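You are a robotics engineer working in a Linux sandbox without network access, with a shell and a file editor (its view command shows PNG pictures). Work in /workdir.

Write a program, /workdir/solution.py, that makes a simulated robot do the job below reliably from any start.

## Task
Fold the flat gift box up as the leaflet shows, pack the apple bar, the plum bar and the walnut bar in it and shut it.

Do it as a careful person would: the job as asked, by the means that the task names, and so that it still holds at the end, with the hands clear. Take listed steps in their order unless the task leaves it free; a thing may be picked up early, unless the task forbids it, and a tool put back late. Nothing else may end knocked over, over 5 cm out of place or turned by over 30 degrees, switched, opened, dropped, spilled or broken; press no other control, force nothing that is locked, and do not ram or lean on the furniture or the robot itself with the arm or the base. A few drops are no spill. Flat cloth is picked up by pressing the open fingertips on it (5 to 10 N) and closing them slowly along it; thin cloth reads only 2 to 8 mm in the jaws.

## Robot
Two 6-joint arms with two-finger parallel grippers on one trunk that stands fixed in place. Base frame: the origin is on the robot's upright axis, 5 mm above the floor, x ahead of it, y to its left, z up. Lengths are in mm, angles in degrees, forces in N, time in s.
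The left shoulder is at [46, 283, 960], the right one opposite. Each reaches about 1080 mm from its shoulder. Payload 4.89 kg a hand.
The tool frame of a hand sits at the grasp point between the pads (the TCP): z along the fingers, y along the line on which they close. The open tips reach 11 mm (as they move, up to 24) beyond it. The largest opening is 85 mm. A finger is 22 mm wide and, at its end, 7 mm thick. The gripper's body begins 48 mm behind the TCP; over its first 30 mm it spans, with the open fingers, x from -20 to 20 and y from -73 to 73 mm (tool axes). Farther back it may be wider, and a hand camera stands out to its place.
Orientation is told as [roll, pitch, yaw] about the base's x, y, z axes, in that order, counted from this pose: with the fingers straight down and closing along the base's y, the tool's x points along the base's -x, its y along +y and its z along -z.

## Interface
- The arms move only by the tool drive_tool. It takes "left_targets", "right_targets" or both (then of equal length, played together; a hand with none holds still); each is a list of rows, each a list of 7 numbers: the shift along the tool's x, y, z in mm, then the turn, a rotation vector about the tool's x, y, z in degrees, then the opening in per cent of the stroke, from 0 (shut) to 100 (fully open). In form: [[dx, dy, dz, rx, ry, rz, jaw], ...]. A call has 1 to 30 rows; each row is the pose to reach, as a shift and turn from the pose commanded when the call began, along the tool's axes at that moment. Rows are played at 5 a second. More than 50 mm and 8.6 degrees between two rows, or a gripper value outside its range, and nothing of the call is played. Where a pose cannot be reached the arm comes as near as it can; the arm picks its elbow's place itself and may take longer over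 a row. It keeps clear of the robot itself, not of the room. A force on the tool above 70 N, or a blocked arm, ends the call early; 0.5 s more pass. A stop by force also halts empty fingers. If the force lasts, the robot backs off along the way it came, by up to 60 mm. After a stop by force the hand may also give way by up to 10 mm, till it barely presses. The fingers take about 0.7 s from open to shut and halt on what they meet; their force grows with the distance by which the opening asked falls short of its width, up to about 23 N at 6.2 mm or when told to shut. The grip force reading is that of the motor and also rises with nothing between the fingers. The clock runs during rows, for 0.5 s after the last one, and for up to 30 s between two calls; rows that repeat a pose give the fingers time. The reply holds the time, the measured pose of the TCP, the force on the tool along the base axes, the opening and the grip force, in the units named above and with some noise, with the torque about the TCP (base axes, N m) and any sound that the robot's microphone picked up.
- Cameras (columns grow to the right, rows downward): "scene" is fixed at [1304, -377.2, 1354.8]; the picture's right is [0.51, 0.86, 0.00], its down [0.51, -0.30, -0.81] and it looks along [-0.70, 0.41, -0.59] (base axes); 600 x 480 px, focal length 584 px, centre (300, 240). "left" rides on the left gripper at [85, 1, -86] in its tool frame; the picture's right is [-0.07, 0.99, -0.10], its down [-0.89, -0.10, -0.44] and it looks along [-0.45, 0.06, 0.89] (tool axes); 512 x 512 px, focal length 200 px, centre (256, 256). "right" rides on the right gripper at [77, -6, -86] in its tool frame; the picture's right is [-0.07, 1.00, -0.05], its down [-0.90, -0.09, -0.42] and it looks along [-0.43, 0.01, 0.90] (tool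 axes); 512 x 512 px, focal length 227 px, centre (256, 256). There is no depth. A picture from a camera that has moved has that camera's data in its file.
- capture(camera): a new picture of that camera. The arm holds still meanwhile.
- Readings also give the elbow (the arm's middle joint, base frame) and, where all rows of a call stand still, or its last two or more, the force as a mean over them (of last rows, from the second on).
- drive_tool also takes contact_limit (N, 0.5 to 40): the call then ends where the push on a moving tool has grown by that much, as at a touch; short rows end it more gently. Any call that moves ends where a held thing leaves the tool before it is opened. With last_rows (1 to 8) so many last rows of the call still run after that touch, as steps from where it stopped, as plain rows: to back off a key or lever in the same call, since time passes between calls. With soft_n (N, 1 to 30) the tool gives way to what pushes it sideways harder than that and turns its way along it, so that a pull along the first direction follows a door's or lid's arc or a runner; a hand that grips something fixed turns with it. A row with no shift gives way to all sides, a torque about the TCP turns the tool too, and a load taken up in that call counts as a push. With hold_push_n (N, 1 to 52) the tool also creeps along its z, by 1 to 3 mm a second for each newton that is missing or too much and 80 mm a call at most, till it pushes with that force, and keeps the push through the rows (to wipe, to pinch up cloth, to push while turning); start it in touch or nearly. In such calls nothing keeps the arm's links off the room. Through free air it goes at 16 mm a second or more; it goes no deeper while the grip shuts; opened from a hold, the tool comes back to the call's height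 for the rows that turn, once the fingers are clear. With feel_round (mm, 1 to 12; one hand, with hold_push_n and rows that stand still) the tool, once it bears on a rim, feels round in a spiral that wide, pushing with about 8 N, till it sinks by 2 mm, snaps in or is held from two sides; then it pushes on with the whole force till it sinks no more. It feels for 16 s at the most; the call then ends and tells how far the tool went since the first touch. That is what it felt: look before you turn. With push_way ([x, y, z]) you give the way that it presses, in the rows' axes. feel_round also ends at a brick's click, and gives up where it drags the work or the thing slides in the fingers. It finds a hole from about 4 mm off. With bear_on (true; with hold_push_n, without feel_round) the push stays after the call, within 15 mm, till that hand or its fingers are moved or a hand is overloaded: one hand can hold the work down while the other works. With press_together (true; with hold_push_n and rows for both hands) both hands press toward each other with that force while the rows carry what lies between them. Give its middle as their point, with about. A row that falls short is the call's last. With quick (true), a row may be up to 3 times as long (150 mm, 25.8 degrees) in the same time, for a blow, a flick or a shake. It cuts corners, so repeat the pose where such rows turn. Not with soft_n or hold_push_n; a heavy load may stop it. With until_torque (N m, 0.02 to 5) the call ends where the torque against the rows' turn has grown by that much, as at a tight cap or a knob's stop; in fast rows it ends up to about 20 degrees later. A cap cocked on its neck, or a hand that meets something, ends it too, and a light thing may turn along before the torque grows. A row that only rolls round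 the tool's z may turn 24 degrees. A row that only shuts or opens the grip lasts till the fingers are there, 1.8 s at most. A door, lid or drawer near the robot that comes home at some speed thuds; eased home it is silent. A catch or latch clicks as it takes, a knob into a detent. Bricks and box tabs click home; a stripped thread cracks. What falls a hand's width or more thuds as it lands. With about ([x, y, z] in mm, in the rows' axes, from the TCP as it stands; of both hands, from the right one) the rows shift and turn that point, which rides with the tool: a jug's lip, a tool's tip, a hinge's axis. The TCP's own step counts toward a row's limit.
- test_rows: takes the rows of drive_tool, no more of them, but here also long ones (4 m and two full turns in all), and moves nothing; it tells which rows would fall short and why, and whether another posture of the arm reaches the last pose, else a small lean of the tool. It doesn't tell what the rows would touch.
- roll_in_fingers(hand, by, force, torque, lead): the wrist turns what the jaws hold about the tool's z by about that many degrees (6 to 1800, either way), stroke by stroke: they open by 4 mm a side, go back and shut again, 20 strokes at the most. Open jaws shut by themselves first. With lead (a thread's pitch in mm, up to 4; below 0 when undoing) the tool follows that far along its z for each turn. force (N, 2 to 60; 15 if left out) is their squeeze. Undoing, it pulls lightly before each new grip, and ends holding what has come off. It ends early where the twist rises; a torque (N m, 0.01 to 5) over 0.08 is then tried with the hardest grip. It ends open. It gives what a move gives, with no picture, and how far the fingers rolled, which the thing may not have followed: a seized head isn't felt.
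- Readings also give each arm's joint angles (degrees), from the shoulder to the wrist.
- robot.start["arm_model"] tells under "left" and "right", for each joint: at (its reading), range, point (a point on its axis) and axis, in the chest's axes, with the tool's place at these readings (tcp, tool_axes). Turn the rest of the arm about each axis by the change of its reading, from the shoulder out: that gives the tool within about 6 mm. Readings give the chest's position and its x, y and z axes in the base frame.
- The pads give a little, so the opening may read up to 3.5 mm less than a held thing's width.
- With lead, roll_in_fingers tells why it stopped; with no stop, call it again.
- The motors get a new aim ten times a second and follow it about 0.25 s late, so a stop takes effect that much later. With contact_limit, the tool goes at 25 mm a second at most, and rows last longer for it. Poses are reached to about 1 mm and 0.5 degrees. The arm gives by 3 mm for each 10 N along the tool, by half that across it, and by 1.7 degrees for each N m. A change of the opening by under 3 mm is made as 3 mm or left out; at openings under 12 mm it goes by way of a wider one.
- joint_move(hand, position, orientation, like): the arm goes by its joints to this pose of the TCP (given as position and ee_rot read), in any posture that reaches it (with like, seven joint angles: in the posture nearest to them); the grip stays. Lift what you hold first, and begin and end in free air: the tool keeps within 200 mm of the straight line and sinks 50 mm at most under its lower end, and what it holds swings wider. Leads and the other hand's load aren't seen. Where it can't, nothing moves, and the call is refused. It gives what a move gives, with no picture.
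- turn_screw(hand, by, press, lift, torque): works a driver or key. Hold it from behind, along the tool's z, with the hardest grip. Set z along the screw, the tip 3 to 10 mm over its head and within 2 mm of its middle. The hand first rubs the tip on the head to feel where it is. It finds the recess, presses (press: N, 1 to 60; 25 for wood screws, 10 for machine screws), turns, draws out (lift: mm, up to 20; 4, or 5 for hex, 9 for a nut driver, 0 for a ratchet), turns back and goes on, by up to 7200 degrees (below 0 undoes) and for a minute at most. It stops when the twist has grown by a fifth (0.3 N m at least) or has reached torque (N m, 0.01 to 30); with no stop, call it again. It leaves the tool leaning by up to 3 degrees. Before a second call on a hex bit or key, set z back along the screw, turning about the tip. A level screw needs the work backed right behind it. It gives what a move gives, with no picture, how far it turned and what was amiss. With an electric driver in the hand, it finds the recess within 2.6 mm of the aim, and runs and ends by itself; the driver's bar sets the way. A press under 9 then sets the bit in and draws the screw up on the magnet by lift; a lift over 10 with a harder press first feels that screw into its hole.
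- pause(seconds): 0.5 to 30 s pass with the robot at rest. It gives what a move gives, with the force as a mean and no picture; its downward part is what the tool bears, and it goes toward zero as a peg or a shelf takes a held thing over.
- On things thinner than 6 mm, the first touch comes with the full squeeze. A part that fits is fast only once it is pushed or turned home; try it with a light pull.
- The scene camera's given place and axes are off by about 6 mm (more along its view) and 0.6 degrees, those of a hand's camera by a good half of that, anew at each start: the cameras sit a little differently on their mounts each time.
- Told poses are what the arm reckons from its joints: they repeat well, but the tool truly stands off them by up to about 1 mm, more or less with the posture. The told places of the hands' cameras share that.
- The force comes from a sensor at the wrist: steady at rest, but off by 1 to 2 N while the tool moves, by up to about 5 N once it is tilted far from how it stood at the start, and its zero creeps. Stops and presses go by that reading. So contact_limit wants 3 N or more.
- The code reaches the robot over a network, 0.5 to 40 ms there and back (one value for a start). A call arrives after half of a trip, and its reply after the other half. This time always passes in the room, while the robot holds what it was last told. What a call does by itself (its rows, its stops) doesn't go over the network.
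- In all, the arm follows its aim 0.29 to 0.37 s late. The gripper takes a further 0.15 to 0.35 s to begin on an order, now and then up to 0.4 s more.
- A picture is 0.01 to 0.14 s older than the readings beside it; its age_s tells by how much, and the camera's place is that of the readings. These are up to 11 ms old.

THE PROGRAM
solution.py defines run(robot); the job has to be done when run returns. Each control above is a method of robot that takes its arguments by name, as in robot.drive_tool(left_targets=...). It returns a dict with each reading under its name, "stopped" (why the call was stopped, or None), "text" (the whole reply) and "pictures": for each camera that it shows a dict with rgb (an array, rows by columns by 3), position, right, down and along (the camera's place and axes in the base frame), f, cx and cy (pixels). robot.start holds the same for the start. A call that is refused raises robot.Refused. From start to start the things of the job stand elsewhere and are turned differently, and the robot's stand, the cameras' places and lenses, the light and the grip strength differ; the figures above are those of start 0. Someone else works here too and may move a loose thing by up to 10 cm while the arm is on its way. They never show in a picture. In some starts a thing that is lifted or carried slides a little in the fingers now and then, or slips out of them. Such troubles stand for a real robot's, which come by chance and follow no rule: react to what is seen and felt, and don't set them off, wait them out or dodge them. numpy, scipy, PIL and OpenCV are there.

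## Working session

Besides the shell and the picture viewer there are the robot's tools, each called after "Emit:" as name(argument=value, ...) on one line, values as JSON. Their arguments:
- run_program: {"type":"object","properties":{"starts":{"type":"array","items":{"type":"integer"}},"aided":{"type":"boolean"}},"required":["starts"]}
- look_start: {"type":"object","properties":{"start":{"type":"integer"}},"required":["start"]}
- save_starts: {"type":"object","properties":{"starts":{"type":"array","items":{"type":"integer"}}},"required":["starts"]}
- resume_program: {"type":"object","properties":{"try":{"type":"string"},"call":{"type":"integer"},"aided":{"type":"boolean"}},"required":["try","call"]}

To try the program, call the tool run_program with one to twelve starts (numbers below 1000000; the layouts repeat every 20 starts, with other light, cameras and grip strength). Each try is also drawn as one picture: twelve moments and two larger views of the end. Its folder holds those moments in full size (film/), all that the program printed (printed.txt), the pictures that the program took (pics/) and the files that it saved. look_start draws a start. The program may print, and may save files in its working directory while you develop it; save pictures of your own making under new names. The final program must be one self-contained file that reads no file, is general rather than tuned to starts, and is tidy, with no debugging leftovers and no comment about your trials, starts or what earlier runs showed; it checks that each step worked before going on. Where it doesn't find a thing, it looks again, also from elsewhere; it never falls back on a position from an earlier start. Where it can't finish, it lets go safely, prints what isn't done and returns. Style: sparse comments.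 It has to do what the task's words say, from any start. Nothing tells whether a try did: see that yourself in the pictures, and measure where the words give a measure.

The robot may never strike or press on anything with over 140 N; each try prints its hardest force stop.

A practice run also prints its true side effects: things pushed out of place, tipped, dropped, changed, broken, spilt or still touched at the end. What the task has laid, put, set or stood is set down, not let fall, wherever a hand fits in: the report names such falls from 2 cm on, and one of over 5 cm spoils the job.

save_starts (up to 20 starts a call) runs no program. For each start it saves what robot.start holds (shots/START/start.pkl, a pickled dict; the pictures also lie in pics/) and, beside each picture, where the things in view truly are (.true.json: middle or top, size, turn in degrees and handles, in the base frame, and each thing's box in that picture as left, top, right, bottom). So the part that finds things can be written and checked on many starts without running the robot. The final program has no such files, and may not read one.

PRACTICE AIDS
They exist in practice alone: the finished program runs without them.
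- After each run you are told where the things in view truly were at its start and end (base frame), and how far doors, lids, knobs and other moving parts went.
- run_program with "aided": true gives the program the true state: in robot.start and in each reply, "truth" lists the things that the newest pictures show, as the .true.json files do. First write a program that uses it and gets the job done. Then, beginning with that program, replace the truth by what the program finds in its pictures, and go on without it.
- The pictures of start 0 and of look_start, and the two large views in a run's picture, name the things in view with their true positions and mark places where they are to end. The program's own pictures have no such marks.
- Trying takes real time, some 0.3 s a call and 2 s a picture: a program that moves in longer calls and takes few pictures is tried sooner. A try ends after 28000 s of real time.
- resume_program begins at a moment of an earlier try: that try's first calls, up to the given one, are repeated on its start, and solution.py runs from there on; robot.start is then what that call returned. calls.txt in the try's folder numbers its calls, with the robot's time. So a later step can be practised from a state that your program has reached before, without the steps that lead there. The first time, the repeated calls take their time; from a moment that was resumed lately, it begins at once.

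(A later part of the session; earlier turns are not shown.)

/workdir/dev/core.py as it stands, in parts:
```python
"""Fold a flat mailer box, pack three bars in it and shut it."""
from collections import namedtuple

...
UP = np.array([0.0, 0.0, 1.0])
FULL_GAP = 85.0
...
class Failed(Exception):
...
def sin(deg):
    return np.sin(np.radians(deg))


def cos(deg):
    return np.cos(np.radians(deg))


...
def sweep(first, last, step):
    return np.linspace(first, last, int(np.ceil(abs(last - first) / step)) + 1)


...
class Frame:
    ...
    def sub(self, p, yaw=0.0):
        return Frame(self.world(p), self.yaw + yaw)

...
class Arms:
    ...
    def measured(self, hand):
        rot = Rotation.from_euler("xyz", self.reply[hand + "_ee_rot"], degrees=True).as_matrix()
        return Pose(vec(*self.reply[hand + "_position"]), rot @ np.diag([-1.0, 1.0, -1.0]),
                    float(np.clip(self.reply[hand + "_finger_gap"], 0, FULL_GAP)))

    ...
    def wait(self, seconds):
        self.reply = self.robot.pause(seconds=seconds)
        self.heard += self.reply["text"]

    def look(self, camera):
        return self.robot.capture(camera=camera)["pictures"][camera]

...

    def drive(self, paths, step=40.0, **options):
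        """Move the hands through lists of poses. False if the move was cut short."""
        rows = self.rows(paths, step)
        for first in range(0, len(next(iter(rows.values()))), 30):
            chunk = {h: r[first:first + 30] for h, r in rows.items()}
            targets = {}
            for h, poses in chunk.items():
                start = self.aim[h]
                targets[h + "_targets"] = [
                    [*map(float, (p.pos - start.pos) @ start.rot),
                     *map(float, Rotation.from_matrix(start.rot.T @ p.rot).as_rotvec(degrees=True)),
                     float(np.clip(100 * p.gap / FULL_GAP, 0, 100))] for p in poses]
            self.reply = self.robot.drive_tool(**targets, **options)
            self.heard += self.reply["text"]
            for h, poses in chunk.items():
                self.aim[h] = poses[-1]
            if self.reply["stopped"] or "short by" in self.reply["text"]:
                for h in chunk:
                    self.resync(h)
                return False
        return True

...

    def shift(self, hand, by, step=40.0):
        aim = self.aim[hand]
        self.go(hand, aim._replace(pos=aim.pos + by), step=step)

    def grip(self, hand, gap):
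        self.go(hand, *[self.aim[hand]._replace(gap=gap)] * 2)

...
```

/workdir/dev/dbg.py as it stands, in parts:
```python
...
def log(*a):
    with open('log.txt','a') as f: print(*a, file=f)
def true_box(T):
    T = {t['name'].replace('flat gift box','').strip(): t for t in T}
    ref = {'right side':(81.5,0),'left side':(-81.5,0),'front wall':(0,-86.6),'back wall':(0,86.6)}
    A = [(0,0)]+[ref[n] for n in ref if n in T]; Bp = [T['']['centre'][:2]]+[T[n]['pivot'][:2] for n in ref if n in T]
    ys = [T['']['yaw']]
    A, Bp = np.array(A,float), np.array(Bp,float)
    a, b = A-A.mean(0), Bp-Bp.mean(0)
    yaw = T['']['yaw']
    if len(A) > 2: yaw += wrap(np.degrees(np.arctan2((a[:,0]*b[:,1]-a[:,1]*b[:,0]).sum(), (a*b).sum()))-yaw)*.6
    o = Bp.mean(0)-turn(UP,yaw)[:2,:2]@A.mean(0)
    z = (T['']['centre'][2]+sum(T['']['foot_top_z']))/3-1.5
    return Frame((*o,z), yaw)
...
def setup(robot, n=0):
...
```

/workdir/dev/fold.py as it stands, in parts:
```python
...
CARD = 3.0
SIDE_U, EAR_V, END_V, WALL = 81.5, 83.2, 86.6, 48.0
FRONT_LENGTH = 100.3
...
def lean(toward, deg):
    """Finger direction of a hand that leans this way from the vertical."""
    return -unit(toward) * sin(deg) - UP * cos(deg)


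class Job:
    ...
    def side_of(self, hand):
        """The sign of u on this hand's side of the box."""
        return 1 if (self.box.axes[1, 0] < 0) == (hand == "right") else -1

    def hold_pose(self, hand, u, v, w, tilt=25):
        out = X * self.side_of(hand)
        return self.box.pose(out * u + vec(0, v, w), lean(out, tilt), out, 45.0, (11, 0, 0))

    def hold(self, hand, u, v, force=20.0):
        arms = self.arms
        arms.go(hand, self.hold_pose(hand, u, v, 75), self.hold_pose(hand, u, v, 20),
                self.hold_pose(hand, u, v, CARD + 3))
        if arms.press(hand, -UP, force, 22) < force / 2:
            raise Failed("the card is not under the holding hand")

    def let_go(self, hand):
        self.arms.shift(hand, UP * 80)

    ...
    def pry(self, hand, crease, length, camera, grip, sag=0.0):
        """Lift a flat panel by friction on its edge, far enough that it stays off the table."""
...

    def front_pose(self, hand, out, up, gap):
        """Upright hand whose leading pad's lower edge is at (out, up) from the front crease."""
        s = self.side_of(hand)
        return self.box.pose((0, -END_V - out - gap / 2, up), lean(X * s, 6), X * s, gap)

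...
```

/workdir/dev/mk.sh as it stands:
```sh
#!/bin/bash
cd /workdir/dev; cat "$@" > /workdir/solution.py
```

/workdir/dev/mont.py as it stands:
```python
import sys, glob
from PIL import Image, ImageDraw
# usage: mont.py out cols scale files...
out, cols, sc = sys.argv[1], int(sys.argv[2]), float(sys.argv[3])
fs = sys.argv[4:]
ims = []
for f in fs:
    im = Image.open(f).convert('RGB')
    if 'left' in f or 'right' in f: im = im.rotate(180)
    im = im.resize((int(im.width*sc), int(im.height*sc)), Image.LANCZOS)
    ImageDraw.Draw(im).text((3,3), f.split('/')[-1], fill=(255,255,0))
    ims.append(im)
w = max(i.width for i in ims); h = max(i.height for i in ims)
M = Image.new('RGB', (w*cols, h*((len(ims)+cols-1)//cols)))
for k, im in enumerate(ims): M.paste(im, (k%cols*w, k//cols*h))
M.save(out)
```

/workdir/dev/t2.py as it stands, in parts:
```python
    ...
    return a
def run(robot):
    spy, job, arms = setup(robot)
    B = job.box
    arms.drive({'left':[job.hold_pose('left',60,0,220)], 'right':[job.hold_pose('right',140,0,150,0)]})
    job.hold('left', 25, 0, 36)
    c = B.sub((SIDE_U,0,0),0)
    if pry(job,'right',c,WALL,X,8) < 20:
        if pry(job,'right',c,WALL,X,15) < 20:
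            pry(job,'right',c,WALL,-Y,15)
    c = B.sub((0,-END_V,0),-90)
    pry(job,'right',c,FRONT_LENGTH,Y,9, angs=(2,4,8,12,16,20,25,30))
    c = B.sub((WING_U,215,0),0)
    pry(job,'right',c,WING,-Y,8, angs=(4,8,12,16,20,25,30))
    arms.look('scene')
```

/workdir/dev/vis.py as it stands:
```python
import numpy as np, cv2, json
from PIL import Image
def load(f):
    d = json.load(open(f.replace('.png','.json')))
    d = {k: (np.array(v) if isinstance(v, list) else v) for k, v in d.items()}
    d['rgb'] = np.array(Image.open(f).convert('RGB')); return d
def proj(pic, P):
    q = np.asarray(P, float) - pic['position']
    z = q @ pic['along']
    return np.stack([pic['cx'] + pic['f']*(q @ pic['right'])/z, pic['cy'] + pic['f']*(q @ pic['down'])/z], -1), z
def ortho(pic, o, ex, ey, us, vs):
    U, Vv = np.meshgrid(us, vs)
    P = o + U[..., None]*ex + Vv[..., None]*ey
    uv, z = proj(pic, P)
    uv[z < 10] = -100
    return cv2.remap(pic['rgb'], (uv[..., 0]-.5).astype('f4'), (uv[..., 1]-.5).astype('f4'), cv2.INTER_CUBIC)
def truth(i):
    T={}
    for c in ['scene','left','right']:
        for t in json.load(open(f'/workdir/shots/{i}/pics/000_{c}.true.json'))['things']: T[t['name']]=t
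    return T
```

```bash
cd /workdir; dev/lg | grep -v '|$' 
```

```text
10:12:09
runs/014_start0
1 run 3s l(-49,-0,224) F(-1,-0,0) g45 r(128,0,150) F(0,0,0) g45 | B(0,0,2,0d)
8 pry 19s r(127,1,32) F(16,0,8) | RS=42
9 pry 20s r(148,0,32) F(0,-0,-0) | RS=18
11 fold_up 25s r(65,0,25) F(1,-1,4) | RS=134
13 fold_up 33s r(106,-0,31) F(-0,-0,0) | RS=78
25 pry 54s l(-127,0,32) F(-19,-2,10) | B(2,1,2,0d) LS=42
26 pry 55s l(-148,0,32) F(-0,0,-0) | LS=17
28 fold_up 60s l(-65,0,26) F(-3,-1,3) | LS=132
30 fold_up 69s l(-106,0,32) F(-0,0,0) | LS=78
33 fold_ear 75s l(-59,47,25) F(-0,-0,-0) | LBE=161 LS=72
35 fold_ear 81s l(-55,101,75) F(-1,-0,-1) | LBE=92
37 fold_ear 86s l(-45,-63,26) F(-0,-1,0) | LFE=134 LS=77
39 fold_ear 92s l(-60,-112,74) F(-0,-0,-0) | LFE=76 LS=75
41 fold_ears 96s l(-122,-0,72) F(-0,-0,-0) | LS=78
48 fold_ear 108s r(120,111,26) F(-0,-0,0) | B(0,0,2,0d)
49 fold_ear 112s r(59,47,26) F(-1,0,-0) | RBE=159 RS=72
51 fold_ear 118s r(55,101,75) F(-0,-0,-0) | RBE=91
53 fold_ear 124s r(45,-63,26) F(-0,-1,-0) | RFE=134 RS=78
55 fold_ear 129s r(61,-112,74) F(-0,0,-0) | RFE=76 RS=75
57 fold_ears 134s r(122,-0,72) F(0,-0,0) | RS=79
61 pry 143s r(-0,-158,65) F(0,-0,-0) | IW=-2 WT=4
66 pry 150s r(-0,-191,-0) F(0,-9,3) | B(0,2,2,0d)
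68 pry 155s r(-0,-156,62) F(-0,-3,0) | IW=14 WT=29 FW=23
69 pry 156s r(-0,-202,66) F(0,0,-0) | IW=-0 WT=10 FW=5
71 raise_front 161s r(-0,-198,39) F(0,-3,0) g44 | IW=6 WT=21 FW=18
72 raise_front 163s r(0,-151,74) F(-0,-3,2) g45 | IW=12 WT=34 FW=44
73 raise_front 164s r(-0,-119,79) F(0,-2,2) g44 | IW=10 WT=32 LS=74 FW=70 RFE=83 LFE=83 RS=75
74 raise_front 165s r(-0,-99,75) F(-1,-2,1) g44 | IW=8 WT=28 FW=89 RFE=94 LFE=94
76 roll_front 167s r(-0,-86,67) F(-0,-1,5) g45 | IW=10 WT=34 FW=94 RFE=103 LFE=103
80 roll_front 173s r(-0,-76,43) F(-0,-3,6) g46 | WT=46 IW=12 FW=89 LS=75 RFE=101 LFE=101
82 roll_front 175s r(-0,-73,36) F(-0,0,10) g42 | WT=58 FW=85 LS=77 RS=77
83 roll_front 177s r(-0,-75,26) F(-0,-0,3) g48 | WT=74 IW=11 FW=82 LS=82 RFE=100 RS=82 stopped in row 5 (right hand): the held thing left the tool
84 roll_front 178s r(-0,-74,23) F(-4,1,8) g49 | WT=75 IW=13 LS=82 RFE=101 RS=83
86 roll_front 179s r(-0,-79,21) F(-0,-0,3) g49 | WT=84 IW=10 FW=76 LS=85 RFE=96 LFE=96 RS=85 stopped in row 3 (right hand): the held thing left the tool
87 roll_front 181s r(0,-79,20) F(-0,-1,3) g49 | WT=86 FW=75 RFE=94 LFE=95 stopped in row 1 (right hand): the held thing left the tool
FAILED the right hand was held up
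```

```bash
cd /workdir; ls runs/014_start0/pics | grep png; python3 dev/mont.py /tmp/m.png 3 1 runs/014_start0/pics/0[78]*.png
```

```text
000_left.png
000_right.png
000_scene.png
099_left.png
102_left.png
106_left.png
110_left.png
113_left.png
114_scene.pngTraceback (most recent call last):
  File "/workdir/dev/mont.py", line 8, in <module>
    im = Image.open(f).convert('RGB')
         ~~~~~~~~~~^^^
    fp = builtins.open(filename, "rb")
FileNotFoundError: [Errno 2] No such file or directory: 'runs/014_start0/pics/0[78]*.png'
```

View /tmp/m.png

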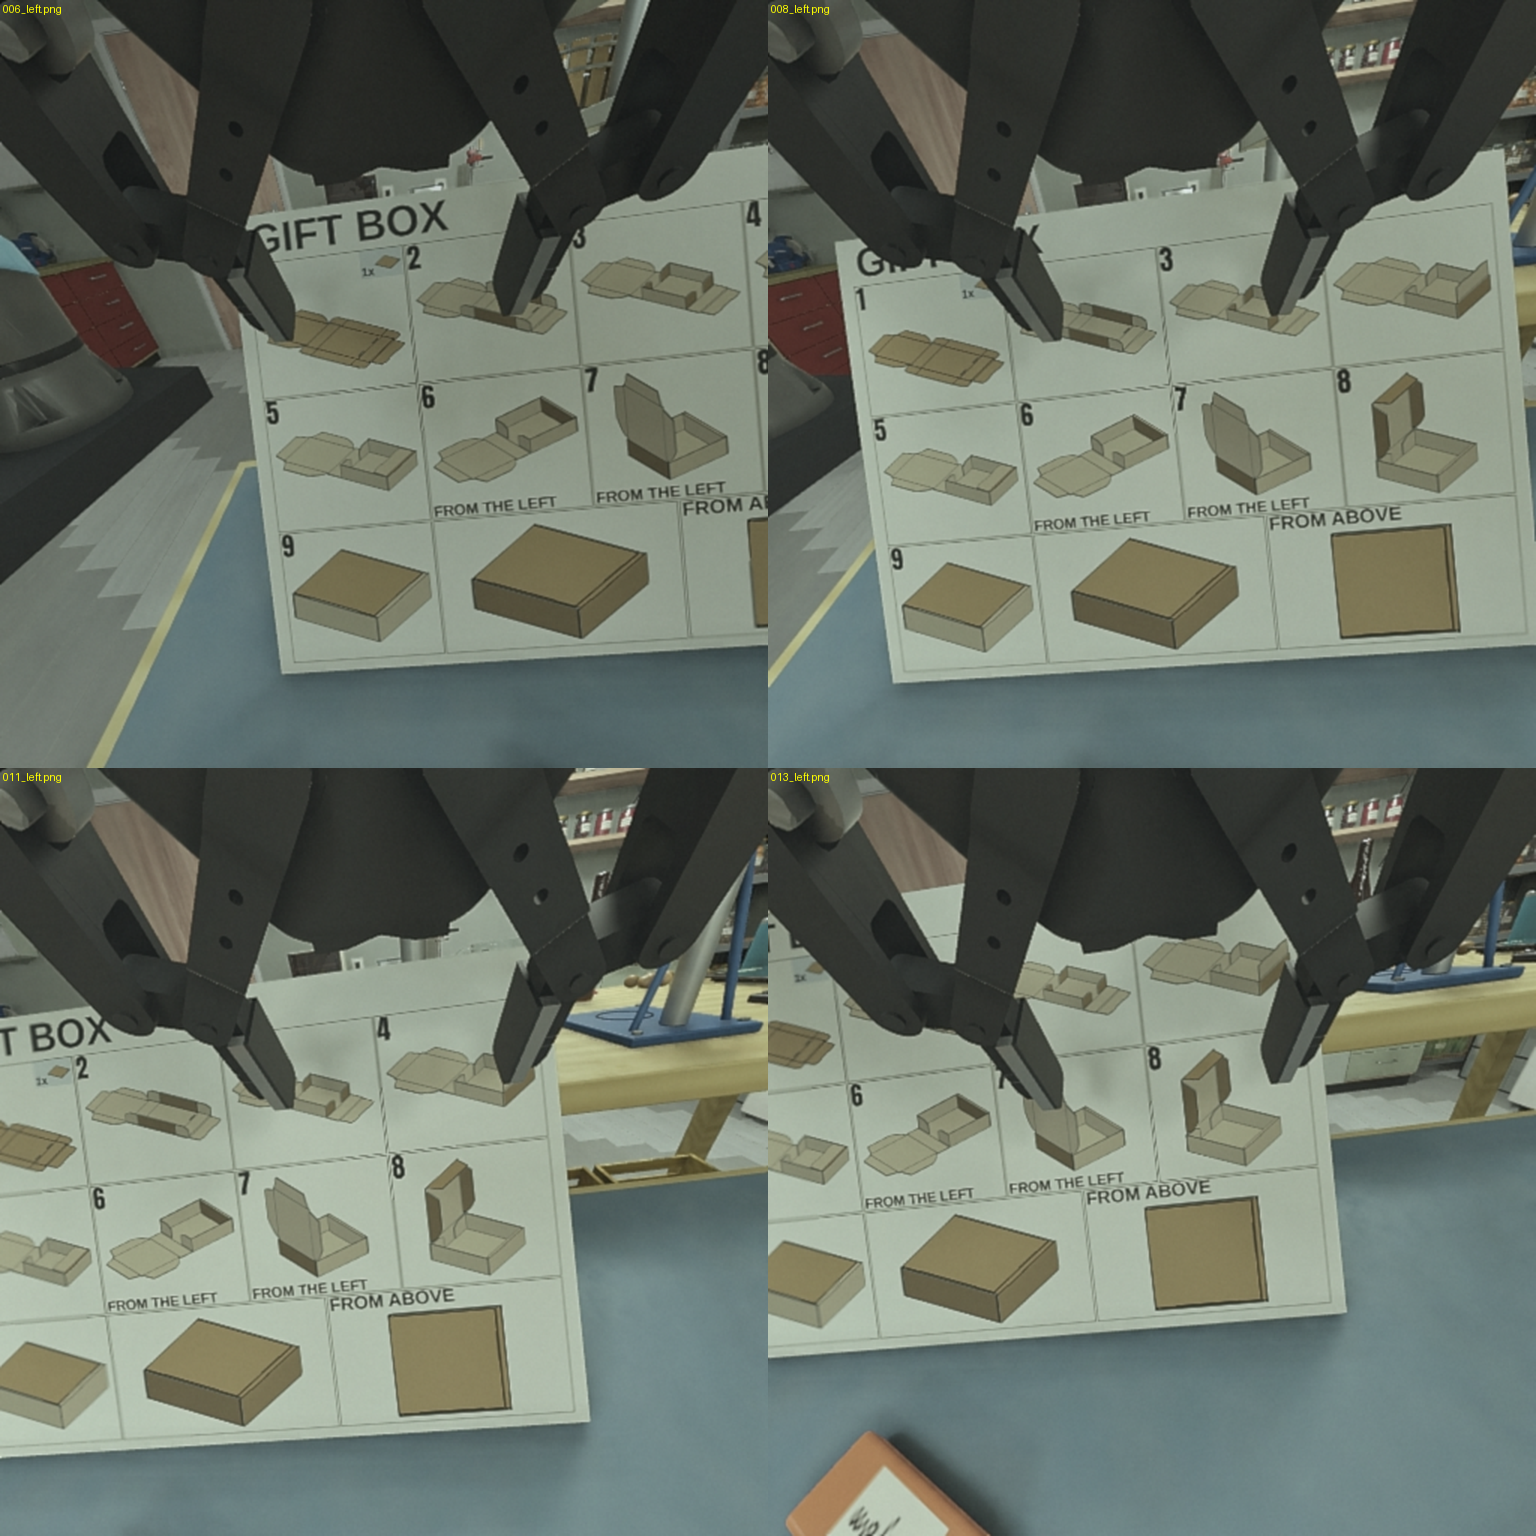

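```bash
cd /workdir; rm /tmp/m.png; python3 dev/mont.py /tmp/m.png 2 1 runs/014_start0/pics/{099,102,106,110}_left.png; tail -30 runs/014_start0/calls.txt | cut -c1-100 | head -24
```

```text
60 138.7 s drive_tool
61 143.0 s drive_tool
62 145.1 s drive_tool
63 146.6 s drive_tool
64 147.7 s drive_tool
65 148.7 s drive_tool
66 150.2 s drive_tool
67 151.1 s drive_tool
68 155.4 s drive_tool
69 156.5 s drive_tool
70 159.2 s drive_tool
71 161.0 s drive_tool
72 162.7 s drive_tool
73 164.0 s drive_tool
74 165.1 s drive_tool
75 165.2 s capture
76 167.1 s drive_tool
77 169.5 s drive_tool
78 169.5 s capture
79 171.1 s drive_tool
80 173.3 s drive_tool
81 173.3 s capture
82 174.8 s drive_tool
83 176.7 s drive_tool
```

View /tmp/m.png

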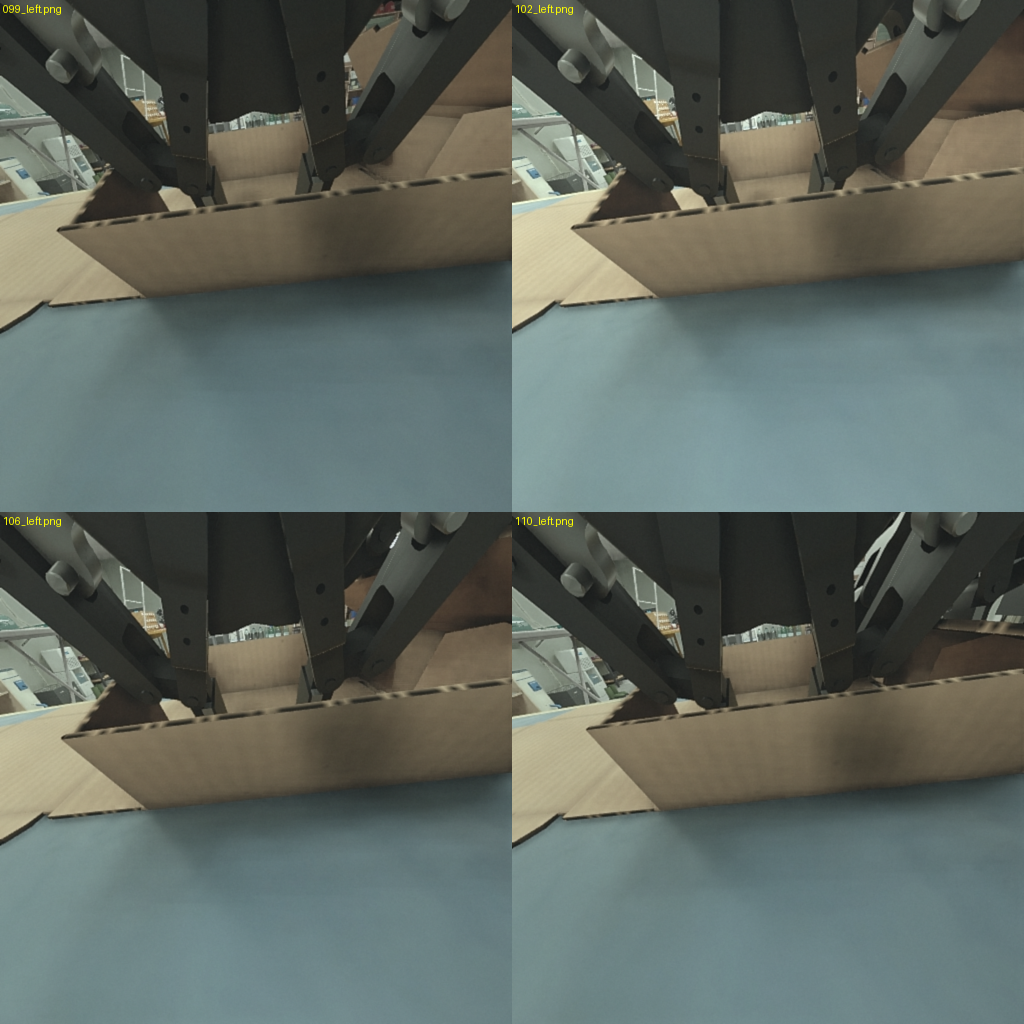

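```bash
cd /workdir; ls runs/014_start0/film; python3 -c "
from PIL import Image
im=Image.open('runs/014_start0/film.png'); print(im.size)
im=Image.open('runs/014_start0/pics/114_scene.png').crop((120,120,400,340)).resize((840,660),Image.LANCZOS); im.save('/tmp/m.png')"
```

```text
00_0s.png
01_11s.png
02_31s.png
03_44s.png
04_60s.png
05_75s.png
06_92s.png
07_103s.png
08_127s.png
09_145s.png
10_173s.png
11_181s.png
(1280, 1000)
```

View /tmp/m.png

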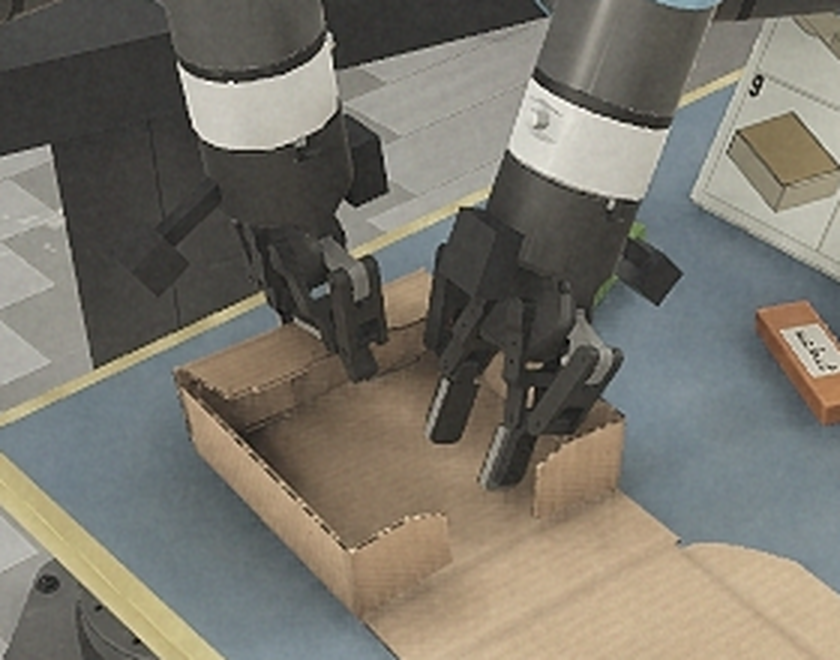

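```bash
cd /workdir/dev; python3 - <<'E'
s=open('core.py').read()
a=s.index('    def drive(')
b=s.index('    def shift(')
s=s[:a]+'''    def play(self, chunk, options):
        targets = {}
        for h, poses in chunk.items():
            start, self.aim[h] = self.aim[h], poses[-1]
            targets[h + "_targets"] = [
                [*map(float, (p.pos - start.pos) @ start.rot),
                 *map(float, Rotation.from_matrix(start.rot.T @ p.rot).as_rotvec(degrees=True)),
                 float(np.clip(100 * p.gap / FULL_GAP, 0, 100))] for p in poses]
        self.reply = self.robot.drive_tool(**targets, **options)
        self.heard += self.reply["text"]
        if self.reply["stopped"] or "short by" in self.reply["text"]:
            for h in chunk:
                self.aim[h] = self.measured(h)._replace(gap=self.aim[h].gap)
            return False
        return True

    def drive(self, paths, step=40.0, carrying=False, **options):
        """Move the hands through lists of poses. False if the move was cut short."""
        rows = self.rows(paths, step)
        done = 0
        while done < len(next(iter(rows.values()))):
            if self.play({h: r[done:done + 30] for h, r in rows.items()}, options):
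                done += 30
                continue
            # Card that springs away from empty fingers stops the arm like a lost load.
            lost = re.search(r"row (\\d+).*left the tool", self.reply["text"])
            if carrying or not lost:
                return False
            done += max(1, int(lost[1]) - 1)
            if done == len(next(iter(rows.values()))):
                self.play({h: r[-1:] for h, r in rows.items()}, options)
        return True

    def go(self, hand, *poses, step=40.0):
        if not self.drive({hand: list(poses)}, step):
            raise Failed(f"the {hand} hand was held up")

'''+s[b:]
s=s.replace('from collections','import re\nfrom collections')
open('core.py','w').write(s)
s=open('fold.py').read()
a=s.index('    def front_pose(')
s=s[:a]+'''    def front_pose(self, hand, out, up, gap=0.0, tilt=0.0):
        """Pose with the leading pad's lower edge at (out, up) from the front crease."""
        s = self.side_of(hand)
        return self.box.pose((8 * s, -END_V - out, up), lean(X * s, 6) - Y * sin(tilt), X * s, gap, (0, -s * gap / 2, 0))

    def lift_front(self, hand):
        crease = self.box.sub((0, -END_V - WALL, 0), -90)
        if not any(self.pry(hand, crease, FRONT_LENGTH - WALL, Y * self.side_of(hand), grip) for grip in (18, 21, 21)):
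            raise Failed("the front wall would not lift")

    def raise_front(self, hand):
        arms = self.arms
        path = [(124, 30), (124, 4)] + [(91 * cos(a) + 13, 91 * sin(a) - 15) for a in sweep(13, 66, 8)]
        path += [(83 * cos(a) + 13, 83 * sin(a) - 6) for a in sweep(72, 106, 8)]
        poses = [self.front_pose(hand, *p) for p in path]
        arms.go(hand, *poses[:6], step=14)
        arms.go(hand, *poses[6:11], step=14)
        arms.go(hand, *poses[11:14], step=14)
        arms.go(hand, *poses[14:], step=14)

    def roll_front(self, hand):
        arms = self.arms
        for p in ((-20, 68), (-27, 60, 0, 4), (-31, 52, 0, 8), (-32, 48, 0, 10), (-32, 48, 44, 10), (-32, 40, 44, 0),
                  (-30, 33, 34), (-26, 25, 29), (-20, 17, 23), (-13, 14, 16), (-3.5, 14, 0)):
            pose = self.front_pose(hand, *p)
            arms.go(hand, pose, pose, step=3)
            if p[1] in (33, 17): arms.look('right')


'''
open('fold.py','w').write(s)
open('t2.py','w').write('''def run(robot):
    spy, job, arms = setup(robot, 69)
    try:
        job.raise_front('right')
        job.roll_front('right')
        arms.wait(2)
        arms.grip('right', 25)
        arms.shift('right', UP*80)
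    except Failed as e: log('FAILED', e)
    arms.look('right')
    arms.look('scene')
''')
E
./mk.sh core.py fold.py dbg.py t2.py
```

```text
(no output)
```

Emit:
resume_program(try="014_start0", call=69, aided=true)

```text
start 0: the program ran to its end; ended at 195 s after 23 calls; force stops 0; side effects: orchard box is still touched; picture: runs/015_start0/film.png
truly, at the start (base frame, mm): flat gift box middle [617.0, -68.0, 737.0], turned -83.0 degrees; apple bar middle [508.0, 120.0, 743.0], turned 124.0 degrees; flat gift box inside top [618.0, -68.0, 738.0], turned -83.0 degrees; plum bar middle [918.0, 180.0, 743.0], turned -153.0 degrees; walnut bar middle [662.0, 180.0, 743.0], turned -14.0 degrees; flat gift box right side middle [629.0, -173.0, 737.0], turned to 0.0 degrees (shut 90.0, open 0.0); flat gift box right front ear middle [517.0, -186.0, 737.0], turned to -0.0 degrees (shut 90.0, open 0.0); leaflet middle [653.0, 361.0, 868.0], turned 11.0 degrees; flat gift box right back ear middle [738.0, -160.0, 737.0], turned to 0.0 degrees (shut 90.0, open 0.0); flat gift box front wall middle [507.0, -81.0, 737.0], turned to -0.0 degrees (shut 90.0, open 0.0); flat gift box wall top middle [480.0, -84.0, 737.0], turned to -0.0 degrees (shut 90.0, open 0.0); flat gift box inner wall middle [453.0, -87.0, 737.0], turned to 0.0 degrees (shut 90.0, open 0.0); flat gift box back wall middle [727.0, -55.0, 737.0], turned to -0.0 degrees (shut 90.0, open 0.0); flat gift box right lid wing middle [846.0, -138.0, 737.0], turned to 0.0 degrees (shut 90.0, open 0.0); flat gift box left side middle [605.0, 37.0, 737.0], turned to 0.0 degrees (shut 90.0, open 0.0); flat gift box left front ear middle [493.0, 24.0, 737.0], turned to -0.0 degrees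 (shut 90.0, open 0.0)
truly, at the end (base frame, mm): flat gift box middle [624.0, -69.0, 737.0], turned -83.0 degrees; apple bar middle [508.0, 120.0, 743.0], turned 124.0 degrees; flat gift box inside top [625.0, -68.0, 738.0], turned -83.0 degrees; plum bar middle [918.0, 180.0, 743.0], turned -153.0 degrees; walnut bar middle [662.0, 180.0, 743.0], turned -14.0 degrees; flat gift box left side middle [613.0, 17.0, 760.0], turned to 77.8 degrees (shut 90.0, open 0.0); flat gift box inner wall middle [514.0, -82.0, 803.0], turned to 1.4 degrees (shut 90.0, open 0.0); flat gift box left back ear middle [698.0, 1.0, 766.0], turned to 91.1 degrees (shut 90.0, open 0.0); flat gift box wall top middle [508.0, -83.0, 777.0], turned to 53.0 degrees (shut 90.0, open 0.0); flat gift box right front ear middle [542.0, -138.0, 766.0], turned to 77.6 degrees (shut 90.0, open 0.0); flat gift box front wall middle [522.0, -81.0, 755.0], turned to 49.4 degrees (shut 90.0, open 0.0); flat gift box back wall middle [734.0, -55.0, 737.0], turned to 0.0 degrees (shut 90.0, open 0.0); flat gift box left front ear middle [527.0, -22.0, 766.0], turned to 77.0 degrees (shut 90.0, open 0.0); flat gift box right back ear middle [713.0, -118.0, 766.0], turned to 91.1 degrees (shut 90.0, open 0.0); flat gift box right side middle [635.0, -154.0, 760.0], turned to 78.6 degrees (shut 90.0, open 0.0); flat gift box lid middle [838.0, -41.0, 737.0], turned to -0.0 degrees (shut 90.0, open 0.0)
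truly, parts that move: flat gift box right side turns from 90 (shut) to 0 (open) degrees: 0 at the start, 0 to 134.2 on the way, 78.6 at the end; flat gift box right front ear turns from 90 (shut) to 0 (open) degrees: -0 at the start, -0.1 to 134.6 on the way, 77.6 at the end; flat gift box right back ear turns from 90 (shut) to 0 (open) degrees: 0 at the start, -0.1 to 159.3 on the way, 91.1 at the end; flat gift box front wall turns from 90 (shut) to 0 (open) degrees: -0 at the start, -0 to 89.9 on the way, 49.4 at the end; flat gift box wall top turns from 90 (shut) to 0 (open) degrees: -0 at the start, -0 to 90.9 on the way, 53 at the end; flat gift box inner wall turns from 90 (shut) to 0 (open) degrees: 0 at the start, -1.5 to 13.5 on the way, 1.4 at the end; flat gift box back wall turns from 90 (shut) to 0 (open) degrees: -0 at the start, -0 to -0 on the way, 0 at the end; flat gift box right lid wing turns from 90 (shut) to 0 (open) degrees: 0 at the start, 0 to 0 on the way, 0 at the end
```

```bash
cd /workdir; dev/lg 
```

```text
10:19:56
runs/015_start0
70 raise_front 159s r(7,-175,39) F(1,-6,2) | B(-1,2,2,0d) IW=13 LS=78 WT=33 LBE=91 FW=11 RFE=76 RBE=91 LFE=76 RS=79
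71 raise_front 161s r(7,-126,73) F(-0,-2,1) | IW=12 WT=42 FW=45
72 raise_front 162s r(7,-96,78) F(-1,-2,2) | WT=43 LS=75 FW=66 RFE=82 LFE=81 RS=76
73 raise_front 163s r(7,-77,74) F(-0,-1,2) | IW=10 FW=80 RFE=86 LFE=86
74 roll_front 165s r(7,-67,70) F(-0,-2,6) | FW=88 RFE=98 LFE=98
75 roll_front 167s r(7,-62,66) F(1,-14,17) | WT=51 LS=76 FW=90 RFE=103 LFE=104 RS=77
76 roll_front 169s r(7,-60,61) F(0,-19,26) | IW=7 WT=66 LS=80 FW=89 RFE=106 LFE=108 RS=80
77 roll_front 170s r(7,-58,56) F(0,-16,25) | WT=75 LS=84 RFE=109 LFE=110 RS=84
78 roll_front 173s r(7,-76,53) F(-0,-0,3) g47 | IW=9 WT=84 LS=85 FW=78 RFE=94 LFE=96 RS=86
79 roll_front 176s r(7,-76,42) F(-1,-0,4) g48 | FW=79 RFE=93 LFE=94
80 roll_front 178s r(7,-74,38) F(-1,-3,10) g44 | WT=83 FW=83 LS=86 RFE=95 LFE=97 RS=86
81 roll_front cap right |
82 roll_front 179s r(7,-75,30) F(-1,-2,7) g44 | IW=8
83 roll_front 181s r(7,-77,22) F(-0,-0,8) g46 | WT=84 FW=82 RFE=94 LFE=95
84 roll_front cap right |
85 roll_front 182s r(7,-80,20) F(-1,1,7) g46 | WT=88 FW=77 IW=11 RFE=88 LS=88 LFE=90 RS=88
86 roll_front 183s r(7,-81,19) F(-1,3,6) g46 | WT=90 FW=76 LFE=88
87 run 186s l(-26,23,6) F(-2,2,24) g48 r(7,-82,19) F(-1,2,6) g46 |
88 run 192s r(7,-82,22) F(0,-0,4) g45 | WT=91 IW=8
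89 run 194s r(7,-83,93) F(0,0,-0) g25 | LS=78 IW=1 WT=53 FW=49 RFE=78 LFE=77 RS=79 stopped in row 2 (right hand): the held thing left the tool
90 run 195s r(8,-83,93) F(-0,-0,0) g25 |
91 run cap right |
92 run cap scene |
```

```bash
cd /workdir; rm /tmp/m.png; python3 dev/mont.py /tmp/m.png 2 1 $(ls runs/015_start0/pics/*_right.png | tail -3 | head -2)
```

```text
(no output)
```

View /tmp/m.png

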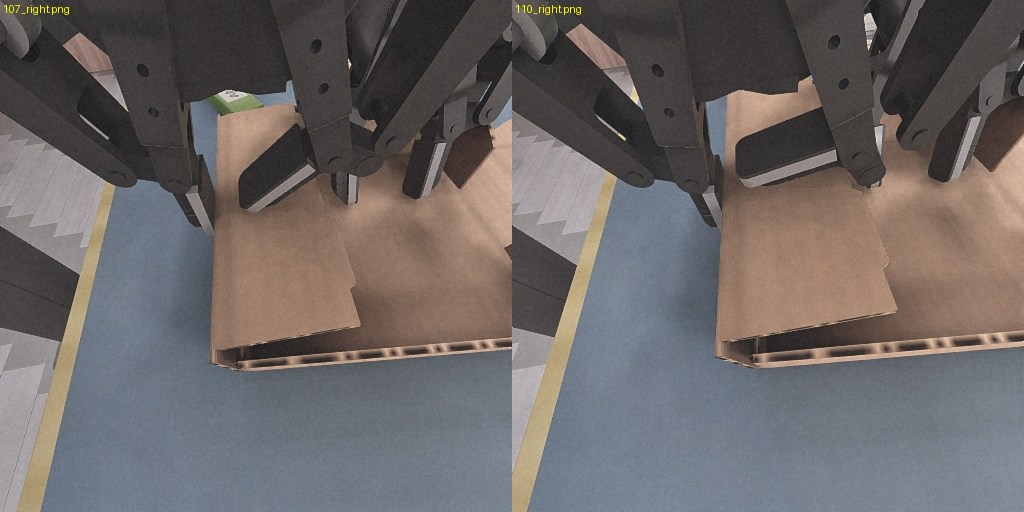

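```bash
cd /workdir/dev; python3 - <<'E'
s=open('fold.py').read()
s=s.replace('''    def hold_pose(self, hand, u, v, w, tilt=25):''','''    def hold_pose(self, hand, u, v, w, tilt=25, gap=45.0):''')
s=s.replace("out, 45.0, (11, 0, 0))","out, gap, (11, 0, 0))")
s=s.replace('''    def hold(self, hand, u, v, force=20.0):
        arms = self.arms
        arms.go(hand, self.hold_pose(hand, u, v, 75), self.hold_pose(hand, u, v, 20),
                self.hold_pose(hand, u, v, CARD + 3))
''','''    def hold(self, hand, u, v, force=20.0, gap=45.0):
        arms = self.arms
        arms.go(hand, *[self.hold_pose(hand, u, v, w, gap=gap) for w in (75, 40, 20, CARD + 3)])
''')
a=s.index('    def roll_front(')
s=s[:a]+'''    def clamp_pose(self, hand, angle, radius, tilt, slack=0.0):
        """The leading pad on the inner wall, `angle` below level; the other behind the front wall."""
        out, up = -6.9 - radius * cos(angle) - CARD / 2 * sin(angle), 49.4 - radius * sin(angle) + CARD / 2 * cos(angle)
        return self.front_pose(hand, out, up, (CARD / 2 + slack - out) / cos(tilt), -tilt)

    def roll_front(self, hand):
        arms = self.arms
        for p in ((-20, 69), (-28, 62), (-33, 56)):
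            arms.go(hand, self.front_pose(hand, *p), step=6)
        arms.go(hand, self.front_pose(hand, -33, 56, 50), step=1.5)
        arms.look(hand)
        arms.go(hand, self.clamp_pose(hand, -10, 28, 30, 3), step=4)
        for p in ((0, 29, 30), (15, 29, 30), (30, 29, 27), (45, 29, 22), (60, 29, 15), (75, 30, 8)):
            arms.go(hand, self.clamp_pose(hand, *p), step=2)
            if p[0] == 30: arms.look(hand)
        arms.go(hand, *[self.front_pose(hand, -3.5, 19)] * 4, step=2)


'''
open('fold.py','w').write(s)
s=open('t2.py').read()
s=s.replace("        job.raise_front","        job.let_go('left'); job.hold('left',35,36,30,20.); job.box=true_box(spy.truth)\n        job.raise_front")
open('t2.py','w').write(s)
E
./mk.sh core.py fold.py dbg.py t2.py
```

```text
(no output)
```

Emit:
resume_program(try="014_start0", call=69, aided=true)

```text
start 0: the program ran to its end; ended at 206 s after 29 calls; force stops 0; side effects: orchard box is still touched; picture: runs/016_start0/film.png
truly, at the start (base frame, mm): flat gift box middle [617.0, -68.0, 737.0], turned -83.0 degrees; apple bar middle [508.0, 120.0, 743.0], turned 124.0 degrees; flat gift box inside top [618.0, -68.0, 738.0], turned -83.0 degrees; plum bar middle [918.0, 180.0, 743.0], turned -153.0 degrees; walnut bar middle [662.0, 180.0, 743.0], turned -14.0 degrees; flat gift box right side middle [629.0, -173.0, 737.0], turned to 0.0 degrees (shut 90.0, open 0.0); flat gift box right front ear middle [517.0, -186.0, 737.0], turned to -0.0 degrees (shut 90.0, open 0.0); leaflet middle [653.0, 361.0, 868.0], turned 11.0 degrees; flat gift box right back ear middle [738.0, -160.0, 737.0], turned to 0.0 degrees (shut 90.0, open 0.0); flat gift box front wall middle [507.0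, -81.0, 737.0], turned to -0.0 degrees (shut 90.0, open 0.0); flat gift box wall top middle [480.0, -84.0, 737.0], turned to -0.0 degrees (shut 90.0, open 0.0); flat gift box inner wall middle [453.0, -87.0, 737.0], turned to 0.0 degrees (shut 90.0, open 0.0); flat gift box back wall middle [727.0, -55.0, 737.0], turned to -0.0 degrees (shut 90.0, open 0.0); flat gift box right lid wing middle [846.0, -138.0, 737.0], turned to 0.0 degrees (shut 90.0, open 0.0); flat gift box left side middle [605.0, 37.0, 737.0], turned to 0.0 degrees (shut 90.0, open 0.0); flat gift box left front ear middle [493.0, 24.0, 737.0], turned to -0.0 degrees (shut 90.0, open 0.0)
truly, at the end (base frame, mm): flat gift box middle [624.0, -68.0, 737.0], turned -83.0 degrees; apple bar middle [508.0, 120.0, 743.0], turned 124.0 degrees; flat gift box inside top [626.0, -68.0, 738.0], turned -83.0 degrees; plum bar middle [918.0, 180.0, 743.0], turned -153.0 degrees; walnut bar middle [662.0, 180.0, 743.0], turned -14.0 degrees; flat gift box left back ear middle [699.0, 2.0, 766.0], turned to 91.1 degrees (shut 90.0, open 0.0); flat gift box inner wall middle [520.0, -81.0, 804.0], turned to 1.5 degrees (shut 90.0, open 0.0); flat gift box left side middle [613.0, 18.0, 760.0], turned to 77.9 degrees (shut 90.0, open 0.0); flat gift box wall top middle [511.0, -82.0, 779.0], turned to 54.3 degrees (shut 90.0, open 0.0); flat gift box back wall middle [734.0, -55.0, 737.0], turned to 0.0 degrees (shut 90.0, open 0.0); flat gift box front wall middle [524.0, -81.0, 756.0], turned to 53.6 degrees (shut 90.0, open 0.0); flat gift box right front ear middle [543.0, -137.0, 766.0], turned to 79.3 degrees (shut 90.0, open 0.0); flat gift box right back ear middle [714.0, -117.0, 766.0], turned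 to 91.0 degrees (shut 90.0, open 0.0); flat gift box left front ear middle [529.0, -21.0, 766.0], turned to 78.8 degrees (shut 90.0, open 0.0); flat gift box right side middle [635.0, -154.0, 761.0], turned to 78.7 degrees (shut 90.0, open 0.0); flat gift box lid middle [839.0, -41.0, 737.0], turned to -0.0 degrees (shut 90.0, open 0.0)
truly, parts that move: flat gift box right side turns from 90 (shut) to 0 (open) degrees: 0 at the start, 0 to 92 on the way, 78.7 at the end; flat gift box right front ear turns from 90 (shut) to 0 (open) degrees: -0 at the start, -0 to 120.9 on the way, 79.3 at the end; flat gift box right back ear turns from 90 (shut) to 0 (open) degrees: 0 at the start, 0 to 91.2 on the way, 91 at the end; flat gift box front wall turns from 90 (shut) to 0 (open) degrees: -0 at the start, -0 to 95.1 on the way, 53.6 at the end; flat gift box wall top turns from 90 (shut) to 0 (open) degrees: -0 at the start, -0 to 93.9 on the way, 54.3 at the end; flat gift box inner wall turns from 90 (shut) to 0 (open) degrees: 0 at the start, 0 to 12.9 on the way, 1.5 at the end; flat gift box back wall turns from 90 (shut) to 0 (open) degrees: -0 at the start, -0 to 0.1 on the way, 0 at the end; flat gift box right lid wing turns from 90 (shut) to 0 (open) degrees: 0 at the start, 0 to 0 on the way, 0 at the end
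```

```bash
cd /workdir; dev/lg 
```

```text
10:23:13
runs/016_start0
74 raise_front 167s r(7,-175,39) F(-0,-6,2) | B(-0,3,2,-0d) IW=13 WT=32 FW=12
75 raise_front 168s r(7,-126,73) F(0,-2,0) | IW=12 WT=42 FW=45
76 raise_front 170s r(7,-96,78) F(-1,-2,2) | WT=42 LS=75 FW=65 RFE=82 LFE=81 RS=76
77 raise_front 171s r(7,-77,74) F(1,-1,2) | IW=10 FW=80 RFE=86 LFE=86
78 roll_front 172s r(7,-67,70) F(-0,-1,4) | FW=89 RFE=98 LFE=99
79 roll_front 173s r(7,-59,64) F(0,-3,5) | WT=48 LS=77 FW=94 RFE=110 LFE=110 RS=76
80 roll_front 174s r(7,-56,60) F(1,-11,12) | IW=13 WT=55 LS=78 RFE=119 LFE=115 RS=78
81 roll_front 178s r(7,-77,58) F(-0,0,6) g49 | WT=58 IW=11 RFE=116
82 roll_front cap right |
83 roll_front 180s r(7,-72,49) F(0,-2,6) g48 | IW=10
84 roll_front 183s r(7,-69,48) F(0,-1,12) g48 | WT=60 LS=79 RFE=117 LFE=116 RS=79
85 roll_front 185s r(7,-68,45) F(-0,0,23) g49 | WT=64 IW=12 LS=81 RFE=119 LFE=118 RS=80
86 roll_front 187s r(7,-68,45) F(0,2,32) g46 | WT=67 FW=93 LS=82 RFE=120 LFE=119 RS=82
87 roll_front cap right |
88 roll_front 189s r(7,-68,46) F(-1,4,41) g42 | WT=70 LS=83 RS=83
89 roll_front 190s r(6,-70,36) F(-4,11,23) g49 | WT=94 FW=80 LS=91 RFE=112 LFE=104 RS=92
90 roll_front 192s r(7,-78,26) F(-1,-1,3) g41 | WT=90 IW=5 FW=77 RFE=90 LS=88 LFE=90 RS=88 stopped in row 1 (right hand): the held thing left the tool
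91 roll_front 193s r(7,-78,24) F(-3,-0,9) g40 | WT=86 IW=7 FW=79
92 roll_front 194s r(7,-82,21) F(-1,1,6) g40 | WT=94 IW=9 RFE=89 LS=90 LFE=89 RS=90
93 run 197s l(-26,36,7) F(-0,0,3) g19 r(7,-82,21) F(-1,1,6) g40 |
94 run 204s r(7,-81,24) F(-0,-1,3) g38 | IW=6
95 run 205s r(8,-83,97) F(0,-0,-0) g25 | IW=2 LS=78 WT=54 FW=54 RFE=79 LFE=79 RS=79 stopped in row 2 (right hand): the held thing left the tool
96 run 206s r(8,-83,99) F(0,-0,-0) g25 |
97 run cap right |
98 run cap scene |
```

```bash
cd /workdir; rm /tmp/m.png; python3 dev/mont.py /tmp/m.png 2 1.2 $(ls runs/016_start0/pics/*_right.png | tail -3 | head -2); grep hold runs/016_start0/log.txt
```

```text
71 hold 160s l(-27.6,33.3,7.3) F(-0.9,0.0,1.3) g20 |
72 hold 162s l(-27.3,33.7,6.9) F(-1.2,-3.3,22.7) g21 |
73 hold 163s l(-27.3,33.7,6.8) F(-3.6,-3.3,28.6) g21 |
```

View /tmp/m.png

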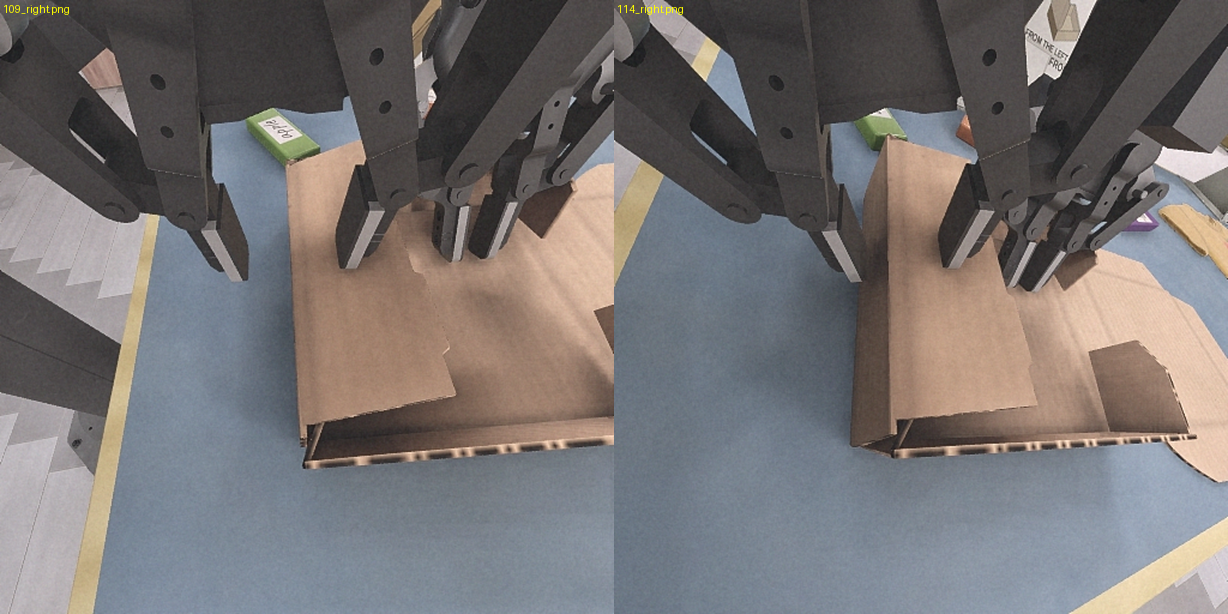

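```bash
cd /workdir/dev; python3 - <<'E'
from vis import *
for i in range(20):
    T=truth(i); b=T['flat gift box']; l=T.get('leaflet')
    print(i, b['centre'][:2], b['yaw'], 'leaf', l and (l['centre'][:2], l['yaw']), [[int(x) for x in T[n+' bar']['centre'][:2]] for n in ('apple','plum','walnut') if n+' bar' in T])
# top-down ortho views
ims=[]
for i in range(20):
    p=load(f'/workdir/shots/{i}/pics/000_scene.png'); z=truth(i)['flat gift box']['foot_top_z'][0]
    im=ortho(p,np.array([0,0,z]),np.array([0,-1.,0]),np.array([-1.,0,0]),np.arange(-600,600,4.),np.arange(-1200,-100,4.))
    im=np.ascontiguousarray(im)
    for y in (420,-420): cv2.circle(im,(int((600-y)/4),int((1200-60)/4)),int(925/4),(255,0,0) if y>0 else (0,255,0),1)
    cv2.putText(im,str(i),(5,20),0,.7,(255,255,0),2); ims.append(im)
Image.fromarray(np.vstack([np.hstack(ims[r*5:r*5+5]) for r in range(4)])).save('/tmp/m.png')
E
```

```text
0 [617.0, -68.0] -83.0 leaf ([653.0, 361.0], 11.0) [[508, 120], [918, 180], [662, 180]]
1 [708.0, -16.0] -73.0 leaf ([575.0, 405.0], 8.0) [[531, 221], [721, 227], [433, 154]]
2 [625.0, -230.0] 85.0 leaf ([658.0, 130.0], -14.0) [[457, -8], [604, -49], [853, -88]]
3 [510.0, -74.0] -153.0 leaf ([709.0, 237.0], -27.0) [[639, 59], [526, 163], [720, -5]]
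4 [680.0, -235.0] -89.0 leaf ([654.0, 181.0], -14.0) [[536, -10], [915, -20], [814, -30]]
5 [480.0, -259.0] -80.0 leaf ([630.0, 150.0], -8.0) [[624, -68], [366, 36], [751, -66]]
6 [668.0, -134.0] 68.0 leaf ([793.0, 275.0], -32.0) [[897, -22], [528, 188], [678, 126]]
7 [564.0, -34.0] -103.0 leaf ([554.0, 384.0], 13.0) [[587, 174], [746, 202], [494, 213]]
8 [423.0, -217.0] -105.0 leaf ([599.0, 164.0], -16.0) [[453, 5], [786, -59], [618, -29]]
9 [658.0, -171.0] -89.0 leaf ([701.0, 211.0], -2.0) [[549, 22], [652, 35], [883, 18]]
10 [672.0, -142.0] -50.0 leaf ([612.0, 298.0], 11.0) [[774, 172], [671, 85], [463, 65]]
11 [548.0, -312.0] -100.0 leaf ([672.0, 117.0], -8.0) [[699, -55], [512, -19], [909, -127]]
12 [610.0, -245.0] -109.0 leaf ([709.0, 132.0], -6.0) [[818, -75], [682, -20], [483, -17]]
13 [523.0, -177.0] -133.0 leaf ([642.0, 228.0], -9.0) [[694, -9], [499, 58], [612, 71]]
14 [625.0, -200.0] -104.0 leaf ([775.0, 190.0], -6.0) [[549, 32], [780, 20], [665, 4]]
15 [377.0, -64.0] -73.0 leaf ([511.0, 327.0], 1.0) [[514, 144], [781, 73], [628, 162]]
16 [671.0, -94.0] -89.0 leaf ([638.0, 310.0], 5.0) [[466, 148], [623, 125], [768, 143]]
17 [638.0, -97.0] -99.0 leaf ([685.0, 331.0], -2.0) [[474, 144], [781, 149], [606, 123]]
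18 [548.0, -170.0] -105.0 leaf ([690.0, 184.0], -12.0) [[569, 24], [818, -31], [436, 95]]
19 [658.0, 47.0] -93.0 leaf ([605.0, 422.0], 12.0) [[444, 226], [606, 258], [835, 303]]
```

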